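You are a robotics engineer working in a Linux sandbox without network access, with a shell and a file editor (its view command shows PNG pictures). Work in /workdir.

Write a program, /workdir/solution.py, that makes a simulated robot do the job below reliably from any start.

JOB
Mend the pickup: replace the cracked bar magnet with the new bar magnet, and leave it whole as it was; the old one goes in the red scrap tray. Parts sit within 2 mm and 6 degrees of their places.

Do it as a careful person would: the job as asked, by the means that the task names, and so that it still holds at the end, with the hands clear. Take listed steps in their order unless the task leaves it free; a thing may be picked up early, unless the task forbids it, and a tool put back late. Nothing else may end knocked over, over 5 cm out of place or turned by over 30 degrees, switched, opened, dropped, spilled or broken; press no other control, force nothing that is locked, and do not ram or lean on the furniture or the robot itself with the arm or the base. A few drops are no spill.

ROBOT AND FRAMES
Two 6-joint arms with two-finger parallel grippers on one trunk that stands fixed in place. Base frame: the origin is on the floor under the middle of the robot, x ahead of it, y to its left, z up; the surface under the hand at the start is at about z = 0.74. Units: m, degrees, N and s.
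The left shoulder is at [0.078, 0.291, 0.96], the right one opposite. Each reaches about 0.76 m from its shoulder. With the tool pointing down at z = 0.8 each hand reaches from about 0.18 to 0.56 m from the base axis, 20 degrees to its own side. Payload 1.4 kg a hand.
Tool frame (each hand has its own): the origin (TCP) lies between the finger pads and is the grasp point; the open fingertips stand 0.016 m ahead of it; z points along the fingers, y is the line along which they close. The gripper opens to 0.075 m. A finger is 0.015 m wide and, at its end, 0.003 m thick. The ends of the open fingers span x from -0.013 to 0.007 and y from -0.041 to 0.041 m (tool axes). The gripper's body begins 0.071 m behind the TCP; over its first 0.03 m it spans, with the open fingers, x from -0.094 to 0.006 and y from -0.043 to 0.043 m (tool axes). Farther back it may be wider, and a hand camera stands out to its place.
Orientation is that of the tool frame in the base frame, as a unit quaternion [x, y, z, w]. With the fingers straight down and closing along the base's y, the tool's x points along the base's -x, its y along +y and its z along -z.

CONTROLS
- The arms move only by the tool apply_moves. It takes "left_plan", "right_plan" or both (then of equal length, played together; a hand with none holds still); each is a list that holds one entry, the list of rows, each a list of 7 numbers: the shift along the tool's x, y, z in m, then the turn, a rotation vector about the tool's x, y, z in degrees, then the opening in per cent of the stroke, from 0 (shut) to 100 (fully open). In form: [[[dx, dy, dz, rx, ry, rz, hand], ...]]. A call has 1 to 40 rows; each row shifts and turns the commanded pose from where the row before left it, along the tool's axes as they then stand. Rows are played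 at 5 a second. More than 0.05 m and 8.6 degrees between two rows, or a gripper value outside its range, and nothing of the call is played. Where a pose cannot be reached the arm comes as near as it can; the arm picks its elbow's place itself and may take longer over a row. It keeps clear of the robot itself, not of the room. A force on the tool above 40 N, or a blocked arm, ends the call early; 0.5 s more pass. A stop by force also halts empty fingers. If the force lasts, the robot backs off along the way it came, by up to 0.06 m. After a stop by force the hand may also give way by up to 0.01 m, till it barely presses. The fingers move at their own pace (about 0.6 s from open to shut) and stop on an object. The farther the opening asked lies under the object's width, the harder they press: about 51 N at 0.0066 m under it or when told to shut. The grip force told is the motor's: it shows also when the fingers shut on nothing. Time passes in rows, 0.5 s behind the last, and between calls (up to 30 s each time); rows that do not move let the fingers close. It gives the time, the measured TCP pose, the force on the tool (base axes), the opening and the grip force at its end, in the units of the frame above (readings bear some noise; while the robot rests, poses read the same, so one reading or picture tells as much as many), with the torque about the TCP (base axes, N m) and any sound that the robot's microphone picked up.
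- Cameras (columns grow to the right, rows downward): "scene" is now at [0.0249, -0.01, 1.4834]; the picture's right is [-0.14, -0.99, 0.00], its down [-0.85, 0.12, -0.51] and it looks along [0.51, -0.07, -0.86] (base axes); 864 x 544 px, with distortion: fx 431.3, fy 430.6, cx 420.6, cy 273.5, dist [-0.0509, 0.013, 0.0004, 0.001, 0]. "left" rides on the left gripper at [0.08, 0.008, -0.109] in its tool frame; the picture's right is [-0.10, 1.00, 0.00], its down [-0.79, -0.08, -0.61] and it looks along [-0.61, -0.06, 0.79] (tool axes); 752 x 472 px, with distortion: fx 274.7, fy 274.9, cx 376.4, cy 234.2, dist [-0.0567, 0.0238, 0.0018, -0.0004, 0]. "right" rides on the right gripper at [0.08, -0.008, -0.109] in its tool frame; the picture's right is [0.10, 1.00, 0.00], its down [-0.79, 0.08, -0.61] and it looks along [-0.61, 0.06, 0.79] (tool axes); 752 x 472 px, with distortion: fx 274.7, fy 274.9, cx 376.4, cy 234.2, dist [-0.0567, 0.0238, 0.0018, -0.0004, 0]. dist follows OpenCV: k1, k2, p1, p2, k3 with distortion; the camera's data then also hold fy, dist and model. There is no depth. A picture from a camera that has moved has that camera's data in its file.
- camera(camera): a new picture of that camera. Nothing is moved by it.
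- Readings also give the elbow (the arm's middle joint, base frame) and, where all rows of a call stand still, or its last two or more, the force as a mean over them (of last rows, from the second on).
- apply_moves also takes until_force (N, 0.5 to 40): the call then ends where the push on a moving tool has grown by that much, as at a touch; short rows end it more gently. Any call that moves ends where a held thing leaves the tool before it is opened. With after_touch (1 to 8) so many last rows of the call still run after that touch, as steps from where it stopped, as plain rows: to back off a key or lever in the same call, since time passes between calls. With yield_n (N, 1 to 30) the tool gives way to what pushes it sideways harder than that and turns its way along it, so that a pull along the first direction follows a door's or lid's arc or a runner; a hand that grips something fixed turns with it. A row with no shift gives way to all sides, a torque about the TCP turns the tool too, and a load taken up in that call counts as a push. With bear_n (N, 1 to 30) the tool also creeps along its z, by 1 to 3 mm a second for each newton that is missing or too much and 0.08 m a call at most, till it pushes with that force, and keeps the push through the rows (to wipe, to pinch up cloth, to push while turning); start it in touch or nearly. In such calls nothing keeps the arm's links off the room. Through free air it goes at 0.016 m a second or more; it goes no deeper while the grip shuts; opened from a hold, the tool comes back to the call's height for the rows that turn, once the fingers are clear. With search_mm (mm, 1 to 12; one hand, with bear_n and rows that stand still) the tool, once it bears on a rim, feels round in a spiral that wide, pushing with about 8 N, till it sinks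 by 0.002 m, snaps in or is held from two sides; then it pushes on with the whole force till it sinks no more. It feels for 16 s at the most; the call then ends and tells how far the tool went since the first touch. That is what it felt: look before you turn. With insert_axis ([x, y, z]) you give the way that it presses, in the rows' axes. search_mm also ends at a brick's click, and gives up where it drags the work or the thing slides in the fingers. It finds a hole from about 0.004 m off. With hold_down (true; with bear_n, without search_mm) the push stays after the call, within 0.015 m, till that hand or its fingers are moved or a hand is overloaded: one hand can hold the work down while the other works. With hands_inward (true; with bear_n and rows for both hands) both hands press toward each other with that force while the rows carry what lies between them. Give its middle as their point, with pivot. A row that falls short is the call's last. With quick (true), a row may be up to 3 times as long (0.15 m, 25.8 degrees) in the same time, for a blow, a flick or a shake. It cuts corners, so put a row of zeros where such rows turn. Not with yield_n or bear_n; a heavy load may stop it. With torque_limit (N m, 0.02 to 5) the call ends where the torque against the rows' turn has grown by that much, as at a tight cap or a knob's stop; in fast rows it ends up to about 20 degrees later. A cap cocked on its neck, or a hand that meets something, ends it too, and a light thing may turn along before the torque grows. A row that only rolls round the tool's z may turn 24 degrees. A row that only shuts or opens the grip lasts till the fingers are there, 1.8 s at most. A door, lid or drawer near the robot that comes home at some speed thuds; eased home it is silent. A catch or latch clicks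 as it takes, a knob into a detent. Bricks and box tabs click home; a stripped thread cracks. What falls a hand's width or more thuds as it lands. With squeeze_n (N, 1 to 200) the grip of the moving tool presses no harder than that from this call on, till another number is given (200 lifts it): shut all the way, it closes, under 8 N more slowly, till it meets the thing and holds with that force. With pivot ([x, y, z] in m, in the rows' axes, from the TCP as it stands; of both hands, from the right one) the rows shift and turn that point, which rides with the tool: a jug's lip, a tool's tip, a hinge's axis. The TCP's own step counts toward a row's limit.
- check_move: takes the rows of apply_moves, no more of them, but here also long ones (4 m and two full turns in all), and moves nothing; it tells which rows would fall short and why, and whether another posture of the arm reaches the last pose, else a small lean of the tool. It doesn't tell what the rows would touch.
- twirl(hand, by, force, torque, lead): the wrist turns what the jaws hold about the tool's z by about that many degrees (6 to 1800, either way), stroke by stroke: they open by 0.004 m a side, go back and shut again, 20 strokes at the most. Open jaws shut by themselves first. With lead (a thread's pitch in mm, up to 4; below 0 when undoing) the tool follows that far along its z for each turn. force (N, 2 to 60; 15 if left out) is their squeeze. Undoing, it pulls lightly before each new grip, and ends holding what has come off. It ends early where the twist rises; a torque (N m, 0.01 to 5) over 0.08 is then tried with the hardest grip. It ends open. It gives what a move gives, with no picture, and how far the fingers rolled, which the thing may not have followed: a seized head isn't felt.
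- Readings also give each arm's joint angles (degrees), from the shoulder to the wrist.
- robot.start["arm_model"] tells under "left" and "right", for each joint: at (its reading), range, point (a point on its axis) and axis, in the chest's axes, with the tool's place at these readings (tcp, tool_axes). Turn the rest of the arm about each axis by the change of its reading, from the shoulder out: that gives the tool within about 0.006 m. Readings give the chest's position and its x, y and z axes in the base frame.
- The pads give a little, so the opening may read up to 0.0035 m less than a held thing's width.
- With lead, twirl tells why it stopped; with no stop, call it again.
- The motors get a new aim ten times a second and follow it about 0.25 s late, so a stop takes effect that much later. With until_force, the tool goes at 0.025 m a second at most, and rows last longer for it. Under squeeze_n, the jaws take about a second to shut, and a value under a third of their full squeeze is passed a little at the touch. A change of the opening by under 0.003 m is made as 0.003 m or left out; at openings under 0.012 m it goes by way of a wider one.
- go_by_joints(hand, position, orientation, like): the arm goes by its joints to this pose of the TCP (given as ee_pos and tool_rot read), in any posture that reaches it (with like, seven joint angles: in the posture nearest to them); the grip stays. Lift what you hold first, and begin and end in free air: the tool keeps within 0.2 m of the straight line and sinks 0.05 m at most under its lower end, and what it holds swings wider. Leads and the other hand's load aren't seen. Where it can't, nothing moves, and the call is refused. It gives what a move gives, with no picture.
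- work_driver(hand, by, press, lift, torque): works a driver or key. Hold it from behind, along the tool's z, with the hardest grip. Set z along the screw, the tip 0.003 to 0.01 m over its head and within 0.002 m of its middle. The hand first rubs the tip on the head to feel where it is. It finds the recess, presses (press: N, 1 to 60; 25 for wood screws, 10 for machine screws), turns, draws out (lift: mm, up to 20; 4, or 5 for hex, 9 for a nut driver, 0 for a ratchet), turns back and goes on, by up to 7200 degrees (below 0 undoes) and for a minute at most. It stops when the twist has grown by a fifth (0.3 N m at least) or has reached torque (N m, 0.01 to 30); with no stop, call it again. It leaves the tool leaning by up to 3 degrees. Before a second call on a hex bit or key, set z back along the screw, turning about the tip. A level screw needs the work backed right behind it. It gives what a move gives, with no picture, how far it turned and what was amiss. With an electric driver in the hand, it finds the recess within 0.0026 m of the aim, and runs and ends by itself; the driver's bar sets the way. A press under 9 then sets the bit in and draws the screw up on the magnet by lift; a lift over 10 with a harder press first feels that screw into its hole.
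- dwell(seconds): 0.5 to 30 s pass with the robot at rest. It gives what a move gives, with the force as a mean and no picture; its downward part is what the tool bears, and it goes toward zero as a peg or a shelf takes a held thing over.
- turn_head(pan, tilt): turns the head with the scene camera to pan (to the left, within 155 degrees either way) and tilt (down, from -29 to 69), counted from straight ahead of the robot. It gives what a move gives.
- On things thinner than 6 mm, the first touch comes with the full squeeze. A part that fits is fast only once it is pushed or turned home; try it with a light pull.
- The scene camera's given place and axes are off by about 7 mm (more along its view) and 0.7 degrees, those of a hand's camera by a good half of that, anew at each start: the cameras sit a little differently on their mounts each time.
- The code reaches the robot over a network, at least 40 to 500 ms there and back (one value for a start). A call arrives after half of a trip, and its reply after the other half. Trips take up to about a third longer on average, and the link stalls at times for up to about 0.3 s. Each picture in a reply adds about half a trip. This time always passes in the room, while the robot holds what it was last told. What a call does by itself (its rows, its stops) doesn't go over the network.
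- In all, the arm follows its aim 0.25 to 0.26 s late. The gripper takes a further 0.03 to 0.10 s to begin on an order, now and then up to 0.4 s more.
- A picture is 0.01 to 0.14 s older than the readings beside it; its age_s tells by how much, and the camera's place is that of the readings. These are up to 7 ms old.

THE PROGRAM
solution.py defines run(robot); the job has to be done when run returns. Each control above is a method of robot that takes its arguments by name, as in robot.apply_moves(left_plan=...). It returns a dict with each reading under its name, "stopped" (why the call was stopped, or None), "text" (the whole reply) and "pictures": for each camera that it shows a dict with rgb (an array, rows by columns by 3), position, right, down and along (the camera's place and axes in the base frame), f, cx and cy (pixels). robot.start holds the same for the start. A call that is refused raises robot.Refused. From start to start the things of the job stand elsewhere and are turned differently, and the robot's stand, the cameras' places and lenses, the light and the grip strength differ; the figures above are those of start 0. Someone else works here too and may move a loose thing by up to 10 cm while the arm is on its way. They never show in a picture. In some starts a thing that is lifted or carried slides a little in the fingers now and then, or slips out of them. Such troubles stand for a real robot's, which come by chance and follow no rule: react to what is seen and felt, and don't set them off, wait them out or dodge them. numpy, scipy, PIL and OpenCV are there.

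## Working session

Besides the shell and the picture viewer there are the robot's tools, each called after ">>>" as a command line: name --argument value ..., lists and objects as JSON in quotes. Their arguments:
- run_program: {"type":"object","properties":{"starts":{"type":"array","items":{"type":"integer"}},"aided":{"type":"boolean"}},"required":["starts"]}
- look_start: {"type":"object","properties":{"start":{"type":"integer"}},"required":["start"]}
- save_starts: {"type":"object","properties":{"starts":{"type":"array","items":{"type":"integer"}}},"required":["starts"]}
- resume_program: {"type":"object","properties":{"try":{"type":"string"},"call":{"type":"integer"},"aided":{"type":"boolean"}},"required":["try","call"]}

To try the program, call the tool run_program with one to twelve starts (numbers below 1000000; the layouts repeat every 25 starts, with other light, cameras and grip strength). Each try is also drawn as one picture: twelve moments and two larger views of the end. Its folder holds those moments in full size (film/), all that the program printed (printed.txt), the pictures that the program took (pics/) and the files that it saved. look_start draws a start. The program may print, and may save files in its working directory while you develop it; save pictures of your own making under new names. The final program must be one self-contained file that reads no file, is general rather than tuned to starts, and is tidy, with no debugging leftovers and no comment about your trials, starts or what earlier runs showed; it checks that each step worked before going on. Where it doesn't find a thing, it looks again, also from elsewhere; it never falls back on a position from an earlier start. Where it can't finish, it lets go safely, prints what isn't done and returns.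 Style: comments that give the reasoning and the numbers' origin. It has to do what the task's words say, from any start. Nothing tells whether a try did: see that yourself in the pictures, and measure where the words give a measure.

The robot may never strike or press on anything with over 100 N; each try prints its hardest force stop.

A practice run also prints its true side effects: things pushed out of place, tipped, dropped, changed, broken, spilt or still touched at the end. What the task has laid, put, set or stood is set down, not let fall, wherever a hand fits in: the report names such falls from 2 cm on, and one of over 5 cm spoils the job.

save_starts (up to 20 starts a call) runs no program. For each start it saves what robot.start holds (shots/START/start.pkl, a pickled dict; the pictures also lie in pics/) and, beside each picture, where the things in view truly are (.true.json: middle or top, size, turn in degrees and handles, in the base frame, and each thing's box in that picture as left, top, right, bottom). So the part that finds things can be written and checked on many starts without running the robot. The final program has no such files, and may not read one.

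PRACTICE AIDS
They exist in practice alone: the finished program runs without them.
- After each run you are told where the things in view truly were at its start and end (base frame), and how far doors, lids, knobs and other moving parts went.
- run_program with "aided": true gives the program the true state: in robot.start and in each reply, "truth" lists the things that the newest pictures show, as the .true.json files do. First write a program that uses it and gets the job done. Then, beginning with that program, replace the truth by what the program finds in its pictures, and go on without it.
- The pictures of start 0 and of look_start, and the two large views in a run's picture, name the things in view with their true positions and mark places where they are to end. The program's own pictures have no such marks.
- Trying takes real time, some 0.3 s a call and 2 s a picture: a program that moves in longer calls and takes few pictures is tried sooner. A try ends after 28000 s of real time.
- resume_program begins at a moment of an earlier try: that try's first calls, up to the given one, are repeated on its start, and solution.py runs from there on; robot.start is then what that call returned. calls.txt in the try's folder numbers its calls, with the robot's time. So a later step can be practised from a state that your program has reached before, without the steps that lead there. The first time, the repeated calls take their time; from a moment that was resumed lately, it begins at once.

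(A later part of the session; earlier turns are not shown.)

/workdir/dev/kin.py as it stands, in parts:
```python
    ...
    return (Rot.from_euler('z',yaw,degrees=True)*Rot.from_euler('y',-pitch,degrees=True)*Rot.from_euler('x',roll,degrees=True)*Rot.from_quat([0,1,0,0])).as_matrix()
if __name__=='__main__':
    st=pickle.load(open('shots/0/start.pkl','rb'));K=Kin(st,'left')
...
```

View /workdir/pics/m1.png

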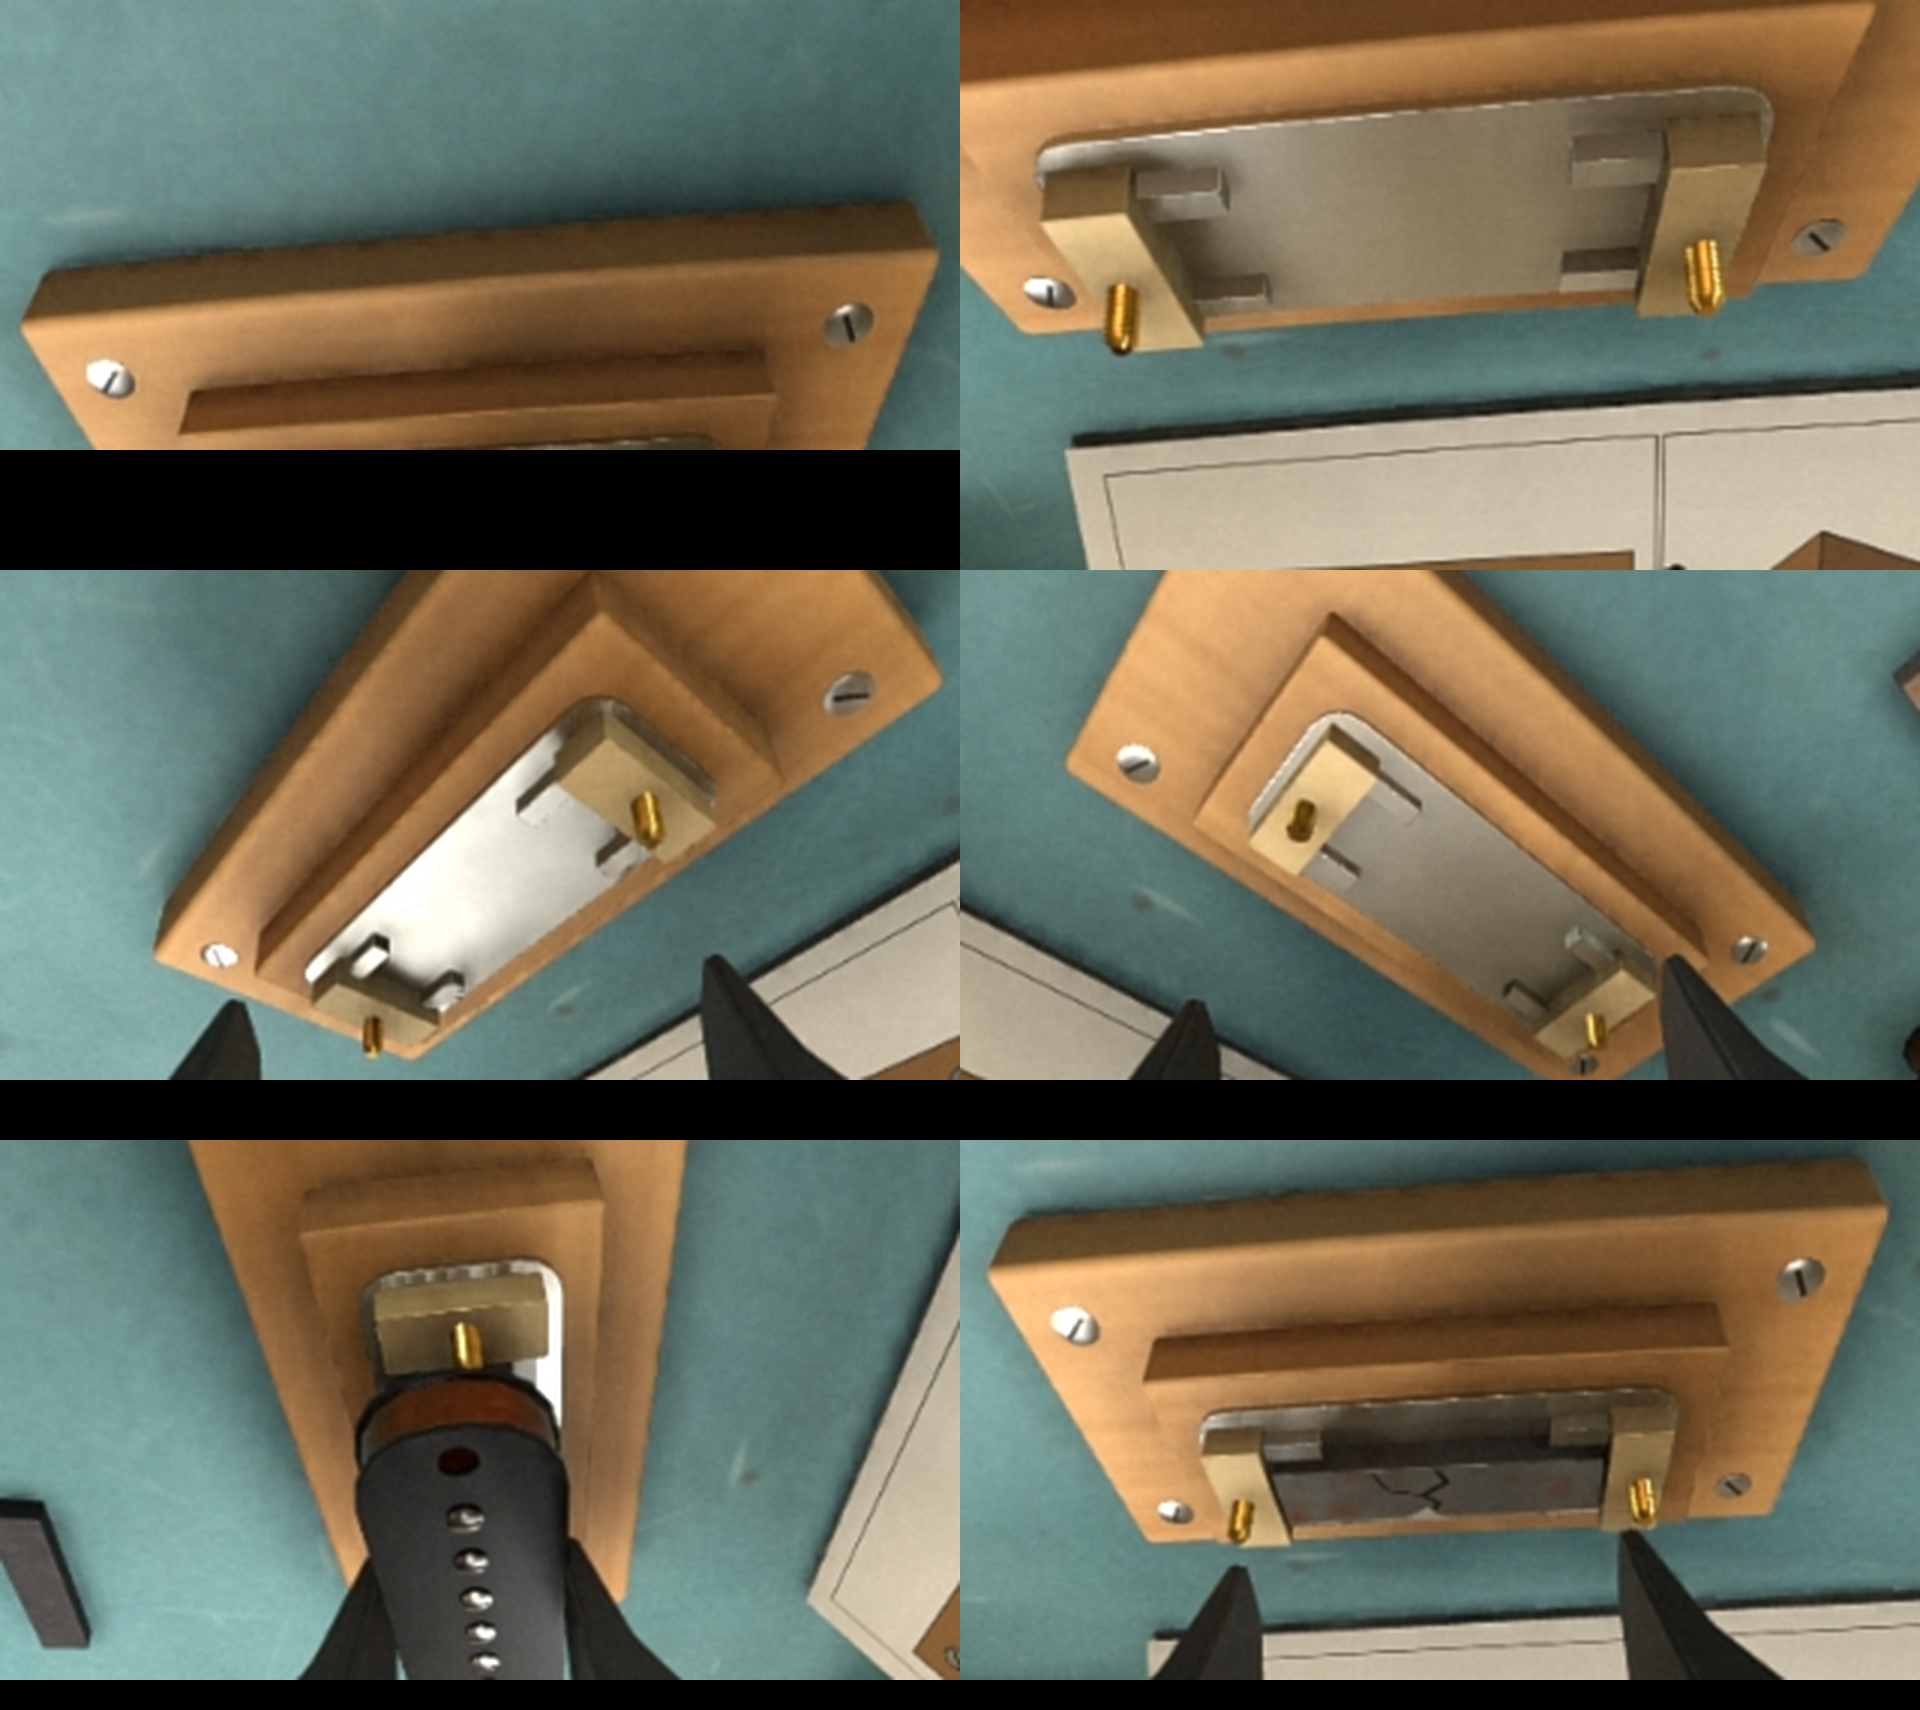

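```bash
cd /workdir; cat > dev/v0.py <<'E'
import numpy as np, cv2, json, pickle
from scipy.spatial.transform import Rotation as Rot
from scipy.optimize import least_squares
np.set_printoptions(precision=4,suppress=True,linewidth=200)
def ex(v): return Rot.from_rotvec(v).as_matrix()
def rv(R): return Rot.from_matrix(R).as_rotvec()
def T(R=np.eye(3),p=(0,0,0)):
    M=np.eye(4);M[:3,:3]=R;M[:3,3]=p;return M
def inv(M): return T(M[:3,:3].T,-M[:3,:3].T@M[:3,3])
def ap(M,P): return P@M[:3,:3].T+M[:3,3]
def dT(x): return T(ex(x[3:6]),x[:3])
class Pic:
    def __init__(s,d):
        if isinstance(d,str):
            f=d;d=json.load(open(f[:-4]+'.json'));d['rgb']=cv2.imread(f)[:,:,::-1].copy()
        s.d=d;s.rgb=d['rgb'];s.f=np.array([d['f'],d['fy']]);s.c=np.array([d['cx'],d['cy']]);s.k=np.array(d['dist'],float)
        s.T=T(Rot.from_matrix(np.array([d['right'],d['down'],d['along']]).T).as_matrix(),d['position'])
        s.im=cv2.GaussianBlur(s.rgb.astype(np.float32),(0,0),.6)
    def proj(s,P):
        x,y=P[...,0]/P[...,2],P[...,1]/P[...,2];r=x*x+y*y;k=s.k;g=1+r*(k[0]+r*(k[1]+r*k[4]))
        return np.stack([x*g+2*k[2]*x*y+k[3]*(r+2*x*x),y*g+k[2]*(r+2*y*y)+2*k[3]*x*y],-1)*s.f+s.c
    def ray(s,uv):
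        uv=np.array(uv,float).reshape(-1,1,2);K=np.array([[s.f[0],0,s.c[0]],[0,s.f[1],s.c[1]],[0,0,1]])
        q=cv2.undistortPointsIter(uv,K,s.k,None,None,(3,20,1e-9))[:,0];return np.c_[q,np.ones(len(q))]
E
cat > dev/b1.py <<'E'
import sys;sys.path.insert(0,'dev')
from v0 import *
F=T(ex([0,0,-np.pi/2]),[.495,.08,.74])
def pts(d):
    L,W,H,l,w,sx,sy,px,pz,a0,a1,aw=d;o={}
    for n,(i,j) in dict(a=(1,-1),b=(-1,-1),c=(1,1),d=(-1,1)).items():
        o['t'+n]=(i*L,j*W,H);o['b'+n]=(i*L,j*W,0);o['s'+n]=(i*sx,j*sy,H+.0005);o['p'+n]=(i*l,j*w,.028);o['q'+n]=(i*l,j*w,H);o['pin'+n]=(i*px,0,pz)
        o['si'+n]=(i*a0,j*aw,.036);o['so'+n]=(i*a1,j*aw,.036)
    return o
obs=[('runs/008_start0/pics/049_left.png',(960,1140),(215,60),dict(ta=(990,1275),tb=(1885,1210),tc=(1147,1542),td=(1775,1513),ba=(1018,1220),bb=(1862,1160),sa=(1074,1325),sb=(1801,1278),sc=(1175,1511),sd=(1733,1485),pa=(1145,1382),pb=(1727,1346),qa=(1155,1340),qb=(1717,1303),pina=(1240,1543),pinb=(1646,1523))),
('runs/009_start0/pics/107_left.png',(0,570),(215,60),dict(td=(942,683),ta=(155,955),tc=(415,1060),sd=(850,693),sa=(218,955),pb=(600,615),pd=(783,782),pa=(258,975),pinb=(652,845),pina=(373,1055),sob=(607,740),sib=(553,781))),
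('runs/009_start0/pics/114_left.png',(960,0),(215,0),dict(pb=(1872,3),sc=(1048,292),sd=(1819,236),pina=(1122,352),pinb=(1707,314),soa=(1043,221),sia=(1128,215),sob=(1766,163),sib=(1668,168),sic=(1204,346),sid=(1640,316),td=(1866,276),tc=(1026,333))),
('runs/009_start0/pics/118_left.png',(960,570),(215,60),dict(tc=(1066,768),tb=(1814,945),sc=(1137,763),sb=(1749,949),sd=(1583,1066),pa=(1327,637),pc=(1195,822),qa=(1332,613),soa=(1327,740),soc=(1250,846),sia=(1374,772),sic=(1298,876)))]
P=[Pic(o[0]) for o in obs]
def res(x):
    m=pts(x[:12]);r=[]
    for i,(o,p) in enumerate(zip(obs,P)):
        e=x[12+6*i:18+6*i];C=p.T@dT(e)
        uv=(np.array(list(o[3].values()))-o[1]+.5)/3-.5+o[2]
        r+=[(p.proj(ap(inv(C)@F,np.array([m[k] for k in o[3]])))-uv).ravel(),e[:3]/.01,e[3:]/.1]
    return np.concatenate(r)
s=least_squares(res,np.r_[.065,.035,.014,.047,.022,.055,.025,.034,.044,.029,.039,.012,np.zeros(24)])
print(s.x[:12]*1000,np.std(s.fun));print(s.x[12:].reshape(-1,6)*[1000,1000,1000,57,57,57])
E
python3 dev/b1.py
```

```text
[69.8546 34.1369 15.5427 46.7304 20.6398 59.7027 24.174  34.5049 44.9499 28.9458 38.424  11.8801] 0.6130961700049686
[[ 1.5395 -0.0626  9.1754 -1.8677 -0.0895 -2.0677]
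 [-1.145  -3.1067  8.2015 -3.3271  1.1775 -0.0964]
 [ 1.876   1.9635  7.3329 -2.5088 -0.0066 -1.9775]
 [ 1.7586  3.4902  9.6674  0.4241 -0.7169 -2.5565]]
```

```bash
cd /workdir; cat >> dev/v0.py <<'E'

def rrect(a,b,r=0,cx=0,cy=0,n=5):
    if r==0: return np.array([[a,b],[-a,b],[-a,-b],[a,-b]],float)+[cx,cy]
    o=[]
    for k,(i,j) in enumerate([(1,1),(-1,1),(-1,-1),(1,-1)]):
        t=np.radians(90*k+np.linspace(0,90,n+1));o+=list(np.c_[i*(a-r)+r*np.cos(t),j*(b-r)+r*np.sin(t)])
    o=np.array(o);return o[np.linalg.norm(o-np.roll(o,1,0),axis=1)>1e-7]+[cx,cy]
class Body:
    """list of (name, poly, z0, z1, edges, solid), mm"""
    def __init__(s,parts,counts=None):
        P=[];D=[];N1=[];N2=[];s.tag=[];s.solids=[];s.counts=[];S=[];k=0
        for name,poly,z0,z1,use,solid in parts:
            a=np.c_[poly,np.zeros(len(poly))]/1000;b=np.roll(a,-1,0);d=b-a;L=np.linalg.norm(d,axis=1);d/=L[:,None];n=np.c_[d[:,1],-d[:,0],0*L];up=np.array([0,0,1.]);z0/=1000;z1/=1000
            if solid: s.solids.append((np.vstack([n,up,-up]),np.r_[(n*a).sum(1),z1,-z0]))
            def add(p,q,n1,n2,tag,sil=False):
                nonlocal k
                m=max(1,int(np.linalg.norm(q-p)/.002)) if counts is None else counts[k];k+=1;s.counts.append(m)
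                for t in (np.arange(m)+.5)/m: P.append(p+(q-p)*t);D.append((q-p)/np.linalg.norm(q-p));N1.append(n1);N2.append(n2);s.tag.append(tag);S.append(sil)
            for i in range(len(a)):
                if 't' in use: add(a[i]+up*z1,b[i]+up*z1,up,n[i],name+'_t')
                if 'T' in use: add(a[i]+up*z1,b[i]+up*z1,up,n[i],name+'_t',True)
                if 'b' in use: add(a[i]+up*z0,b[i]+up*z0,-up,n[i],name+'_b',True)
                if 'v' in use: add(a[i]+up*z0,a[i]+up*z1,n[i-1],n[i],name+'_v',True)
        s.P,s.D,s.N1,s.N2,s.sil,s.tag=map(np.array,(P,D,N1,N2,S,s.tag))
    def hides(s,eye,P,grow=-2e-4):
        hid=np.zeros(len(P),bool)
        for n,d in s.solids:
            a=(n@eye-d-grow)[None];b=P@n.T-d-grow;t=a/np.where(np.abs(a-b)<1e-12,1e-12,a-b)
            t0=np.where((a>0)&(b<=0),t,0).max(1);t1=np.where((a<=0)&(b>0),t,1).min(1)
            hid|=(t0<t1)&~((a>0)&(b>0)).any(1)
        return hid
    def visible(s,M,others=()):
        eye=inv(M)[:3,3];v=eye-s.P;v/=np.linalg.norm(v,axis=1)[:,None];f1=(s.N1*v).sum(1);f2=(s.N2*v).sum(1)
        ok=np.where(s.sil,f1*f2<0,(f1>0)|(f2>0));i=np.nonzero(ok)[0];i=i[~s.hides(eye,s.P[i])]
        for B,MB,g in others: X=inv(MB);i=i[~B.hides(X[:3,3],ap(X@M,s.P[i]),g)]
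        return i
def measure(pic,M,P,D,r,mask=None):
    X=ap(M,P);uv=pic.proj(X);t=pic.proj(X+1e-4*D@M[:3,:3].T)-uv;t/=np.linalg.norm(t,axis=1)[:,None]+1e-12;n=np.c_[-t[:,1],t[:,0]]
    s=np.arange(-r-1.5,r+1.51,.5);h,w=pic.im.shape[:2]
    G=uv[:,None]+s[None,:,None]*n[:,None];pr=0
    for k in (-1,0,1): pr=pr+cv2.remap(pic.im,(G+k*t[:,None]).astype(np.float32),None,cv2.INTER_LINEAR,borderMode=cv2.BORDER_REPLICATE)/3
    g=np.linalg.norm(pr[:,2:]-pr[:,:-2],axis=2);s=s[1:-1]
    pk=(g[:,1:-1]>=g[:,:-2])&(g[:,1:-1]>g[:,2:]);sc=pk*np.sqrt(g[:,1:-1])*np.exp(-.5*(s[1:-1]/(.7*r))**2)
    j=sc.argmax(1)+1;i=np.arange(len(j));a,b,c=g[i,j-1],g[i,j],g[i,j+1]
    off=s[j]+.25*(a-c)/np.minimum(a-2*b+c,-1e-6)
    ok=(sc.max(1)>0)&(uv>3).all(1)&(uv<[w-4,h-4]).all(1)&(X[:,2]>.02)
    if mask is not None: ok&=~mask[np.clip(uv[:,1].astype(int),0,h-1),np.clip(uv[:,0].astype(int),0,w-1)]
    return uv+off[:,None]*n,n,ok*np.clip((b-4)/16,0,1),off
def fit(pic,B,M,radii=(8,5,3,2,1.5),others=(),mask=None,prior=(.02,.1)):
    M0=M
    for r in radii:
        i=B.visible(M,others);q,n,w,_=measure(pic,M,B.P[i],B.D[i],r,mask)
        for it in range(4):
            f=lambda M:((pic.proj(ap(M,B.P[i]))-q)*n).sum(1)
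            e=f(M);J=np.array([(f(M@dT(d))-e)/1e-5 for d in np.eye(6)*1e-5]).T
            W=w/(1+(e/(.3*r))**2);dm=inv(M0)@M;L=np.repeat(1/np.array(prior)**2,3)
            M=M@dT(-np.linalg.solve(J.T@(J*W[:,None])+np.diag(L),J.T@(W*e)+L*np.r_[dm[:3,3],rv(dm[:3,:3])]))
    e=f(M);return M,(w*(np.abs(e)<.7)).sum()/max(1,(w>0).sum()),np.sqrt((W*e*e).sum()/W.sum())
def draw(pic,items,crop=(215,0,535,280),z=3):
    im=cv2.resize(pic.rgb[crop[1]:crop[3],crop[0]:crop[2]],None,fx=z,fy=z,interpolation=cv2.INTER_CUBIC)
    for k,(B,M) in enumerate(items):
        i=B.visible(M,[(b,m,0) for b,m in items if b is not B])
        for u in (pic.proj(ap(M,B.P[i]))-crop[:2]+.5)*z-.5:
            if np.abs(u).max()<1e4: cv2.circle(im,(int(u[0]*16),int(u[1]*16)),14,[(255,0,255),(0,255,0),(0,0,255)][k%3],-1,cv2.LINE_AA,4)
    return im
def sheet(ims,cols,f):
    h,w=ims[0].shape[:2];W=np.zeros((h*((len(ims)+cols-1)//cols),w*cols,3),np.uint8)
    for i,m in enumerate(ims):W[i//cols*h:i//cols*h+h,i%cols*w:i%cols*w+w]=m
    cv2.imwrite(f,W[:,:,::-1])
E
cat > dev/b2.py <<'E'
import sys,glob;sys.path.insert(0,'dev')
from v0 import *
F=T(ex([0,0,-np.pi/2]),[.495,.08,.74])
D0=dict(L=70,W=34.5,H=16,Lb=70,Wb=34.5,Ht=16,l=47,w=21,h=28,sx=60,sy=24.5,sr=3.5,sz=16.3,bl=41,bw=15,br=5,bz=29.5,a0=29,a1=39,aw=12,az=36,px=34.5,pr=1.5,pz=43,g0=19,gy0=6.8,gy1=9.8,gz=33)
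def fixture(d,counts=None):
    d=type('D',(),d)
    p=[('board',rrect(d.L,d.W),0,d.Ht,'t',0),('boardb',rrect(d.Lb,d.Wb),0,d.H,'bv',0),('',rrect(69.,33.5),0,15.5,'',1),('plinth',rrect(d.l,d.w),d.H,d.h,'tb',1),('plate',rrect(d.bl,d.bw,d.br,n=3),d.h,d.bz,'tb',1)]
    for i in (1,-1):
        p+=[('spacer',rrect((d.a1-d.a0)/2,d.aw,0,i*(d.a0+d.a1)/2),d.bz,d.az,'tbv',1),('pin',rrect(d.pr,d.pr,d.pr,i*d.px,n=3),d.az,d.pz,'v',1)]
        for j in (1,-1): p+=[('screw',rrect(d.sr,d.sr,d.sr,i*d.sx,j*d.sy,n=3),d.H,d.sz,'t',0),('lug',rrect((d.a0-d.g0)/2,(d.gy1-d.gy0)/2,0,i*(d.a0+d.g0)/2,j*(d.gy0+d.gy1)/2),d.bz,d.gz,'tb',1)]
    return Body(p,counts)
def fmask(p):
    g=cv2.GaussianBlur(p.rgb,(0,0),1).max(2)<62;n,l=cv2.connectedComponents(g.astype(np.uint8));m=np.isin(l,np.unique(l[290:340,230:520][g[290:340,230:520]]))
    return cv2.dilate(m.astype(np.uint8),np.ones((7,7)))>0
def coarse(p,B,M):
    hsv=p.im[...,0]-p.im[...,2];gx=cv2.Sobel(hsv,cv2.CV_32F,1,0);gy=cv2.Sobel(hsv,cv2.CV_32F,0,1);g=cv2.GaussianBlur(np.sqrt(np.hypot(gx,gy)),(0,0),1.5)
    best=(0,)
    for dz in (-.012,-.006,0,.006):
      for a in np.radians([-4,-2,0,2,4]):
        M1=T(ex([0,0,a]),[0,0,dz])@M;i=B.visible(M1);i=i[np.char.startswith(B.tag[i],'board')|(B.tag[i]=='screw_t')];uv=np.round(pic_uv:=p.proj(ap(M1,B.P[i]))).astype(int)
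        G=np.pad(g,400);uv=uv[(np.abs(uv-300)<600).all(1)]+400;S=sum(G[v-30:v+31,u-30:u+31] for u,v in uv);j=np.unravel_index(S.argmax(),S.shape)
        if S.max()>best[0]: best=(S.max(),T(ex([-(j[0]-30)/p.f[0]*.9,(j[1]-30)/p.f[0],0]))@M1)
    return best[1]
if __name__=='__main__':
    fs=[f'runs/009_start0/pics/{n:03d}_left.png' for n in (93,97,100,104,107,111,114,118,121,125)]
    P=[Pic(f) for f in fs];B=fixture(D0);masks=[fmask(p) for p in P];Ms=[]
    for p,m in zip(P,masks):
        M=inv(p.T@dT(np.r_[0,0,.008,0,0,0]))@F
        M,q,s=fit(p,B,coarse(p,B,M),mask=m);Ms.append(M);print(q,s)
    keys=[k for k in D0 if k not in('pz',)];x=np.array([D0[k] for k in keys],float);x0=x.copy()
    for rnd,r in enumerate((2.5,2,1.5,1.5)):
        B=fixture({**D0,**dict(zip(keys,x))});obs=[]
        for p,m,M in zip(P,masks,Ms):
            i=B.visible(M);obs.append((i,*measure(p,M,B.P[i],B.D[i],r,m)[:3]))
        def res(v):
            b=fixture({**D0,**dict(zip(keys,v[:len(x)]))},B.counts);o=[(v[:len(x)]-x0)/2,[(v[keys.index('a0')]+v[keys.index('a1')]-68)*0,(v[keys.index('Lb')]-70)*30]]
            for k,(p,M,(i,q,n,w)) in enumerate(zip(P,Ms,obs)):
                o.append(((p.proj(ap(M@dT(v[len(x)+6*k:][:6]/1000),b.P[i]))-q)*n).sum(1)*np.sqrt(w))
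            return np.concatenate(o)
        s=least_squares(res,np.r_[x,np.zeros(6*len(P))],loss='cauchy',f_scale=.4,max_nfev=6);x=s.x[:len(x)];Ms=[M@dT(s.x[len(x)+6*k:][:6]/1000) for k,M in enumerate(Ms)]
        print({k:round(float(v),2) for k,v in zip(keys,x)},np.median(np.abs(s.fun)))
    B=fixture({**D0,**dict(zip(keys,x))})
    for p,M in zip(P,Ms): C=F@inv(M);print(1000*(C[:3,3]-p.T[:3,3]),np.degrees(rv(C[:3,:3]@p.T[:3,:3].T)))
    sheet([draw(P[k],[(B,Ms[k])],(215,0,535,280),2) for k in (0,2,4,5,6,8)],3,'pics/m1.png')
E
time python3 dev/b2.py
```

```text
0.735655098085683 0.3246768174311257
0.7551589082740999 0.34306928888799215
0.7297222552521859 0.3212923580111004
0.6522175316671723 0.37981076338525377
0.6340362124437026 0.3939591190504969
0.6324917977316338 0.3693724476026502
0.5562571541207736 0.43441214354911023
0.6527767087438424 0.3734396425021421
0.840234375 0.30915686073436544
0.8254369137722882 0.3066653941122804
{'L': 70.11, 'W': 34.87, 'H': 16.55, 'Lb': 70.0, 'Wb': 34.39, 'Ht': 15.35, 'l': 47.16, 'w': 20.9, 'h': 27.76, 'sx': 59.44, 'sy': 24.25, 'sr': 3.78, 'sz': 16.38, 'bl': 40.81, 'bw': 14.93, 'br': 5.64, 'bz': 29.75, 'a0': 28.96, 'a1': 38.81, 'aw': 11.95, 'az': 36.37, 'px': 34.33, 'pr': 1.57, 'g0': 19.13, 'gy0': 6.96, 'gy1': 11.08, 'gz': 33.24} 0.15791949359363527
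{'L': 70.05, 'W': 34.86, 'H': 16.45, 'Lb': 70.0, 'Wb': 34.41, 'Ht': 15.1, 'l': 47.07, 'w': 20.85, 'h': 27.67, 'sx': 59.26, 'sy': 24.11, 'sr': 3.89, 'sz': 16.25, 'bl': 40.7, 'bw': 14.9, 'br': 5.77, 'bz': 29.71, 'a0': 28.83, 'a1': 38.68, 'aw': 11.89, 'az': 36.37, 'px': 34.54, 'pr': 1.85, 'g0': 19.09, 'gy0': 6.95, 'gy1': 10.49, 'gz': 33.18} 0.1298754198352597
{'L': 70.04, 'W': 34.85, 'H': 16.47, 'Lb': 70.0, 'Wb': 34.4, 'Ht': 15.12, 'l': 47.06, 'w': 20.84, 'h': 27.69, 'sx': 59.26, 'sy': 24.08, 'sr': 3.9, 'sz': 16.29, 'bl': 40.69, 'bw': 14.9, 'br': 5.75, 'bz': 29.74, 'a0': 28.83, 'a1': 38.67, 'aw': 11.89, 'az': 36.39, 'px': 34.61, 'pr': 1.93, 'g0': 19.03, 'gy0': 6.94, 'gy1': 10.41, 'gz': 33.22} 0.12193443644129139
{'L': 70.04, 'W': 34.85, 'H': 16.48, 'Lb': 70.0, 'Wb': 34.4, 'Ht': 15.13, 'l': 47.07, 'w': 20.84, 'h': 27.7, 'sx': 59.26, 'sy': 24.08, 'sr': 3.91, 'sz': 16.3, 'bl': 40.69, 'bw': 14.91, 'br': 5.74, 'bz': 29.76, 'a0': 28.84, 'a1': 38.68, 'aw': 11.89, 'az': 36.4, 'px': 34.62, 'pr': 1.93, 'g0': 19.03, 'gy0': 6.95, 'gy1': 10.39, 'gz': 33.23} 0.11972108715972285
[-5.9357 -6.3881 -6.042 ] [-2.5156 -3.1108  1.5138]
[-6.5484 -5.5048 -9.347 ] [-2.7328 -3.0605  1.4545]
[-4.9303 -7.8255 -1.5183] [-2.3037 -2.8458  1.4306]
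[ 1.3245 -7.0843  0.2422] [-2.0956 -2.6658  0.733 ]
[ 2.7061 -5.4176 -7.947 ] [-2.1337 -2.714   1.0944]
[ 7.9756  0.1687 -4.7235] [-1.9147 -1.9118  1.0166]
[8.4959 0.8223 1.1371] [-2.0462 -1.9     0.5084]
[ 5.4907  6.9156 -5.892 ] [-1.8942 -1.817   1.3475]
[-1.9192 11.0452 -3.8343] [-1.8642 -1.9025  1.0725]
[-3.7726  9.9883 -4.8717] [-1.4409 -1.9973  0.9416]
real	0m21.879s
user	0m25.249s
sys	0m0.240s
```

View /workdir/pics/m1.png

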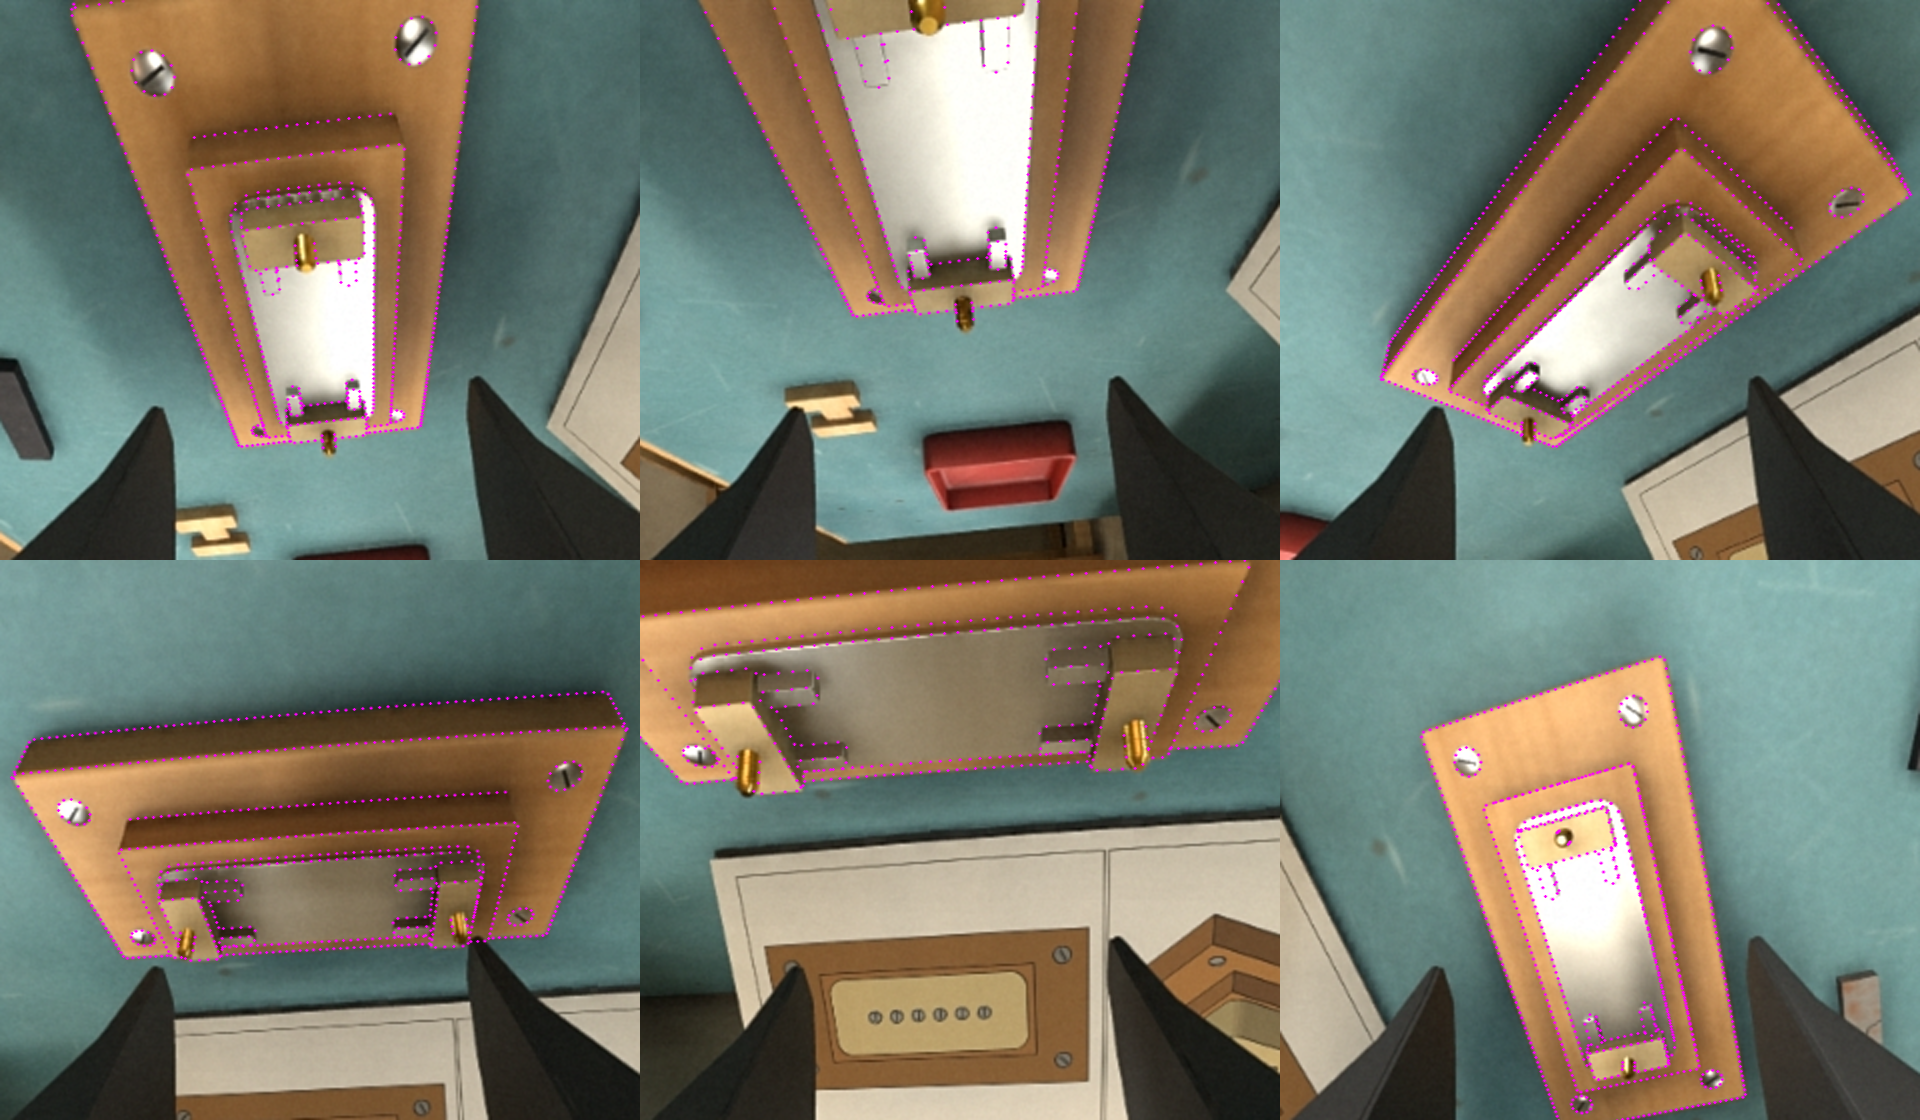

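```bash
cd /workdir; cat > dev/b3.py <<'E'
import sys,glob;sys.path.insert(0,'dev')
from b2 import *
D0=dict(L=70.5,W=35.1,H=16.4,Lb=70.5,Wb=34.65,Ht=15.1,zb=0.,l=47.4,w=21,h=27.8,sx=59.7,sy=24.25,sr=3.9,sz=16.3,bl=41,bw=15,br=5.7,bz=29.8,a0=29,a1=39,aw=12,az=36.4,px=34.7,pr=1.8,pz=43,g0=19.1,gy0=7,gy1=10.4,gz=33.2,
 cl=43.5,cw=18,cr=6,c0=28,c1=49.5,ctl=43.5,ctw=18,hp=10,hr=2.6,hz=50,
 ol=40,ow=14.5,orr=13,o0=36.2,o1=45.5,osz=46.3,osr=2.4,ohx=34.7,ohr=2.4,obl=40,obw=14.5,
 ml=28,mw=6,m0=29.8,m1=35.8)
def model(d,kind,counts=None):
    d=type('D',(),d)
    p=[('board',rrect(d.L,d.W),0,d.Ht,'t',0),('boardb',rrect(d.Lb,d.Wb),d.zb,d.H-1,'bv',0),('',rrect(69.,33.5),0,15.,'',1),('plinth',rrect(d.l,d.w),d.H,d.h,'tb',1)]
    for i in (1,-1):
        for j in (1,-1): p+=[('screw',rrect(d.sr,d.sr,d.sr,i*d.sx,j*d.sy,n=3),d.H,d.sz,'t',0)]
    if kind!='cover':
      p+=[('plate',rrect(d.bl,d.bw,d.br,n=3),d.h,d.bz,'t',1)]
      for i in (1,-1):
        p+=[('spacer',rrect((d.a1-d.a0)/2,d.aw,0,i*(d.a0+d.a1)/2),d.bz,d.az,'tbv',1),('pin',rrect(d.pr,d.pr,d.pr,i*d.px,n=3),d.az,d.pz,'v',1)]
        for j in (1,-1): p+=[('lug',rrect((d.a0-d.g0)/2,(d.gy1-d.gy0)/2,0,i*(d.a0+d.g0)/2,j*(d.gy0+d.gy1)/2),d.bz,d.gz,'t',1)]
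    if kind=='cover':
        p+=[('cov',rrect(d.cl,d.cw,d.cr,n=4),d.c0,d.c1-.5,'bv',0),('covt',rrect(d.ctl,d.ctw,d.cr,n=4),d.c0,d.c1,'t',0),('',rrect(43.2,17.7,6),28,49,'',1)]
        p+=[('hole',rrect(d.hr,d.hr,d.hr,(k-2.5)*d.hp,n=3),0,d.hz,'t',0) for k in range(6)]
    if kind in('magnet','bobbin'): p+=[('mag',rrect(d.ml,d.mw),d.m0,d.m1,'tbv' if kind=='magnet' else '',1)]
    if kind=='bobbin':
        p+=[('bob',rrect(d.ol,d.ow,d.orr,n=6),d.o0,d.o1,'t',0),('bobb',rrect(d.obl,d.obw,d.orr,n=6),d.o0,d.o1,'b',0),('',rrect(39.7,14.2,13),36.5,45,'',1)]
        p+=[('pole',rrect(d.osr,d.osr,d.osr,(k-2.5)*d.hp,n=3),0,d.osz,'t',0) for k in range(6)]
        p+=[('phole',rrect(d.ohr,d.ohr,d.ohr,k*d.ohx,n=3),0,d.o1,'t',0) for k in (1,-1)]
    return Body(p,counts)
if __name__=='__main__':
    fs=[(f'runs/009_start0/pics/{n:03d}_left.png','empty') for n in (93,97,100,107,111,114,118,121)]
    fs+=[(f'runs/008_start0/pics/{n:03d}_left.png','magnet') for n in (38,42,45,49,52,56,59)]
    fs+=[(f'runs/007_start0/pics/{n:03d}_left.png','bobbin') for n in (25,29,32,36,39,43)]
    fs+=[(f'runs/004_start0/pics/{n:03d}_left.png','cover') for n in (9,13,15,20,24)]+[('runs/006_start0/pics/020_left.png','cover'),('runs/007_start0/pics/006_left.png','cover')]
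    P=[Pic(f) for f,k in fs];K=[k for f,k in fs];kinds=sorted(set(K));masks=[fmask(p) for p in P];Ms=[];B={k:model(D0,k) for k in kinds}
    for p,m,k in zip(P,masks,K):
        if k=='bobbin': m[:190]=0
        M=inv(p.T@dT(np.r_[0,0,.008,0,0,0]))@F
        M,q,s=fit(p,B[k],coarse(p,B[k],M),mask=m);Ms.append(M);print(k,round(q,2),end='; ')
    keys=[k for k in D0 if k not in('pz','orr','cr')]+['orr','cr'];x=np.array([D0[k] for k in keys],float);x0=x.copy();nx=len(x)
    for rnd,r in enumerate((3,2.5,2,1.5,1.5,1.5)):
        D={**D0,**dict(zip(keys,x))};B={k:model(D,k) for k in kinds}
        dP={k:np.array([(model({**D,kk:D[kk]-.01},k,B[k].counts).P-B[k].P)/-.01 for kk in keys]) for k in kinds}
        H=np.zeros((nx+6*len(P),)*2);g=np.zeros(len(H));E=[];tags=[]
        for j,(p,m,M,k) in enumerate(zip(P,masks,Ms,K)):
            b=B[k];i=b.visible(M);q,n,w,_=measure(p,M,b.P[i],b.D[i],r,m);f=lambda M,X:((p.proj(ap(M,X))-q)*n).sum(1)
            e=f(M,b.P[i]);J=np.zeros((len(e),len(H)))
            for a in range(nx):J[:,a]=(f(M,b.P[i]+.01*dP[k][a][i])-e)/.01
            for a in range(6):J[:,nx+6*j+a]=(f(M@dT(np.eye(6)[a]*1e-5),b.P[i])-e)/1e-5
            W=w/(1+(e/(.25*r))**2);H+=J.T@(J*W[:,None]);g+=J.T@(W*e);E+=list(e[w>.5]);tags+=list(b.tag[i][w>.5])
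        lam=np.full(nx,.1);lam[keys.index('a0')]=1e5;lam[keys.index('az')]=1e5;x0[keys.index('az')]=36
        H[:nx,:nx]+=np.diag(lam);g[:nx]+=lam*(x-x0);d=-np.linalg.solve(H,g);x=x+d[:nx];Ms=[M@dT(d[nx+6*j:][:6]) for j,M in enumerate(Ms)]
        x[keys.index('orr')]=min(x[keys.index('orr')],x[keys.index('ow')]-.05,x[keys.index('obw')]-.05)
    print({k:round(float(v),2) for k,v in zip(keys,x)},np.median(np.abs(E)));E=np.array(E);tags=np.array(tags)
    print({t:(int((tags==t).sum()),round(float(np.median(np.abs(E[tags==t]))),2)) for t in map(str,np.unique(tags))})
    D={**D0,**dict(zip(keys,x))};B={k:model(D,k) for k in kinds}
    sheet([draw(P[k],[(B[K[k]],Ms[k])],(265,40,485,280),3) for k in (8,15,18,20,23,27)],3,'pics/m1.png')
E
time python3 dev/b3.py
```

```text
empty 0.87; empty 0.9; empty 0.85; empty 0.83; empty 0.8; empty 0.82; empty 0.83; empty 0.92; magnet 0.84; magnet 0.86; magnet 0.82; magnet 0.75; magnet 0.73; magnet 0.82; magnet 0.86; bobbin 0.66; bobbin 0.67; bobbin 0.59; bobbin 0.63; bobbin 0.7; bobbin 0.68; cover 0.74; cover 0.46; cover 0.73; cover 0.68; cover 0.69; cover 0.72; cover 0.64; {'L': 70.38, 'W': 35.02, 'H': 16.05, 'Lb': 70.2, 'Wb': 34.64, 'Ht': 14.62, 'zb': -0.4, 'l': 47.33, 'w': 20.95, 'h': 27.2, 'sx': 59.52, 'sy': 24.16, 'sr': 3.94, 'sz': 15.85, 'bl': 40.93, 'bw': 14.99, 'br': 5.75, 'bz': 29.28, 'a0': 29.0, 'a1': 38.87, 'aw': 11.96, 'az': 36.0, 'px': 34.78, 'pr': 1.92, 'g0': 19.09, 'gy0': 6.92, 'gy1': 10.47, 'gz': 32.82, 'cl': 43.89, 'cw': 18.1, 'c0': 28.02, 'c1': 50.3, 'ctl': 43.9, 'ctw': 18.09, 'hp': 9.92, 'hr': 3.11, 'hz': 50.31, 'ol': 40.4, 'ow': 14.69, 'o0': 37.11, 'o1': 46.72, 'osz': 47.19, 'osr': 1.76, 'ohx': 34.79, 'ohr': 2.62, 'obl': 40.65, 'obw': 14.09, 'ml': 27.96, 'mw': 6.3, 'm0': 29.53, 'm1': 35.53, 'orr': 12.21, 'cr': 6.36}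 0.18734470754583585
{'board_t': (4635, 0.13), 'boardb_b': (926, 0.29), 'boardb_v': (229, 0.28), 'bob_t': (501, 0.4), 'bobb_b': (188, 0.46), 'cov_b': (191, 0.13), 'cov_v': (119, 0.32), 'covt_t': (704, 0.15), 'hole_t': (446, 0.16), 'lug_t': (400, 0.24), 'mag_b': (109, 0.27), 'mag_t': (433, 0.2), 'mag_v': (12, 0.61), 'phole_t': (141, 0.8), 'pin_v': (174, 0.31), 'plate_t': (1377, 0.17), 'plinth_b': (756, 0.16), 'plinth_t': (2221, 0.21), 'pole_t': (405, 0.69), 'screw_t': (1045, 0.26), 'spacer_b': (298, 0.3), 'spacer_t': (854, 0.16), 'spacer_v': (170, 0.32)}
real	0m17.321s
user	0m19.147s
sys	0m0.280s
```

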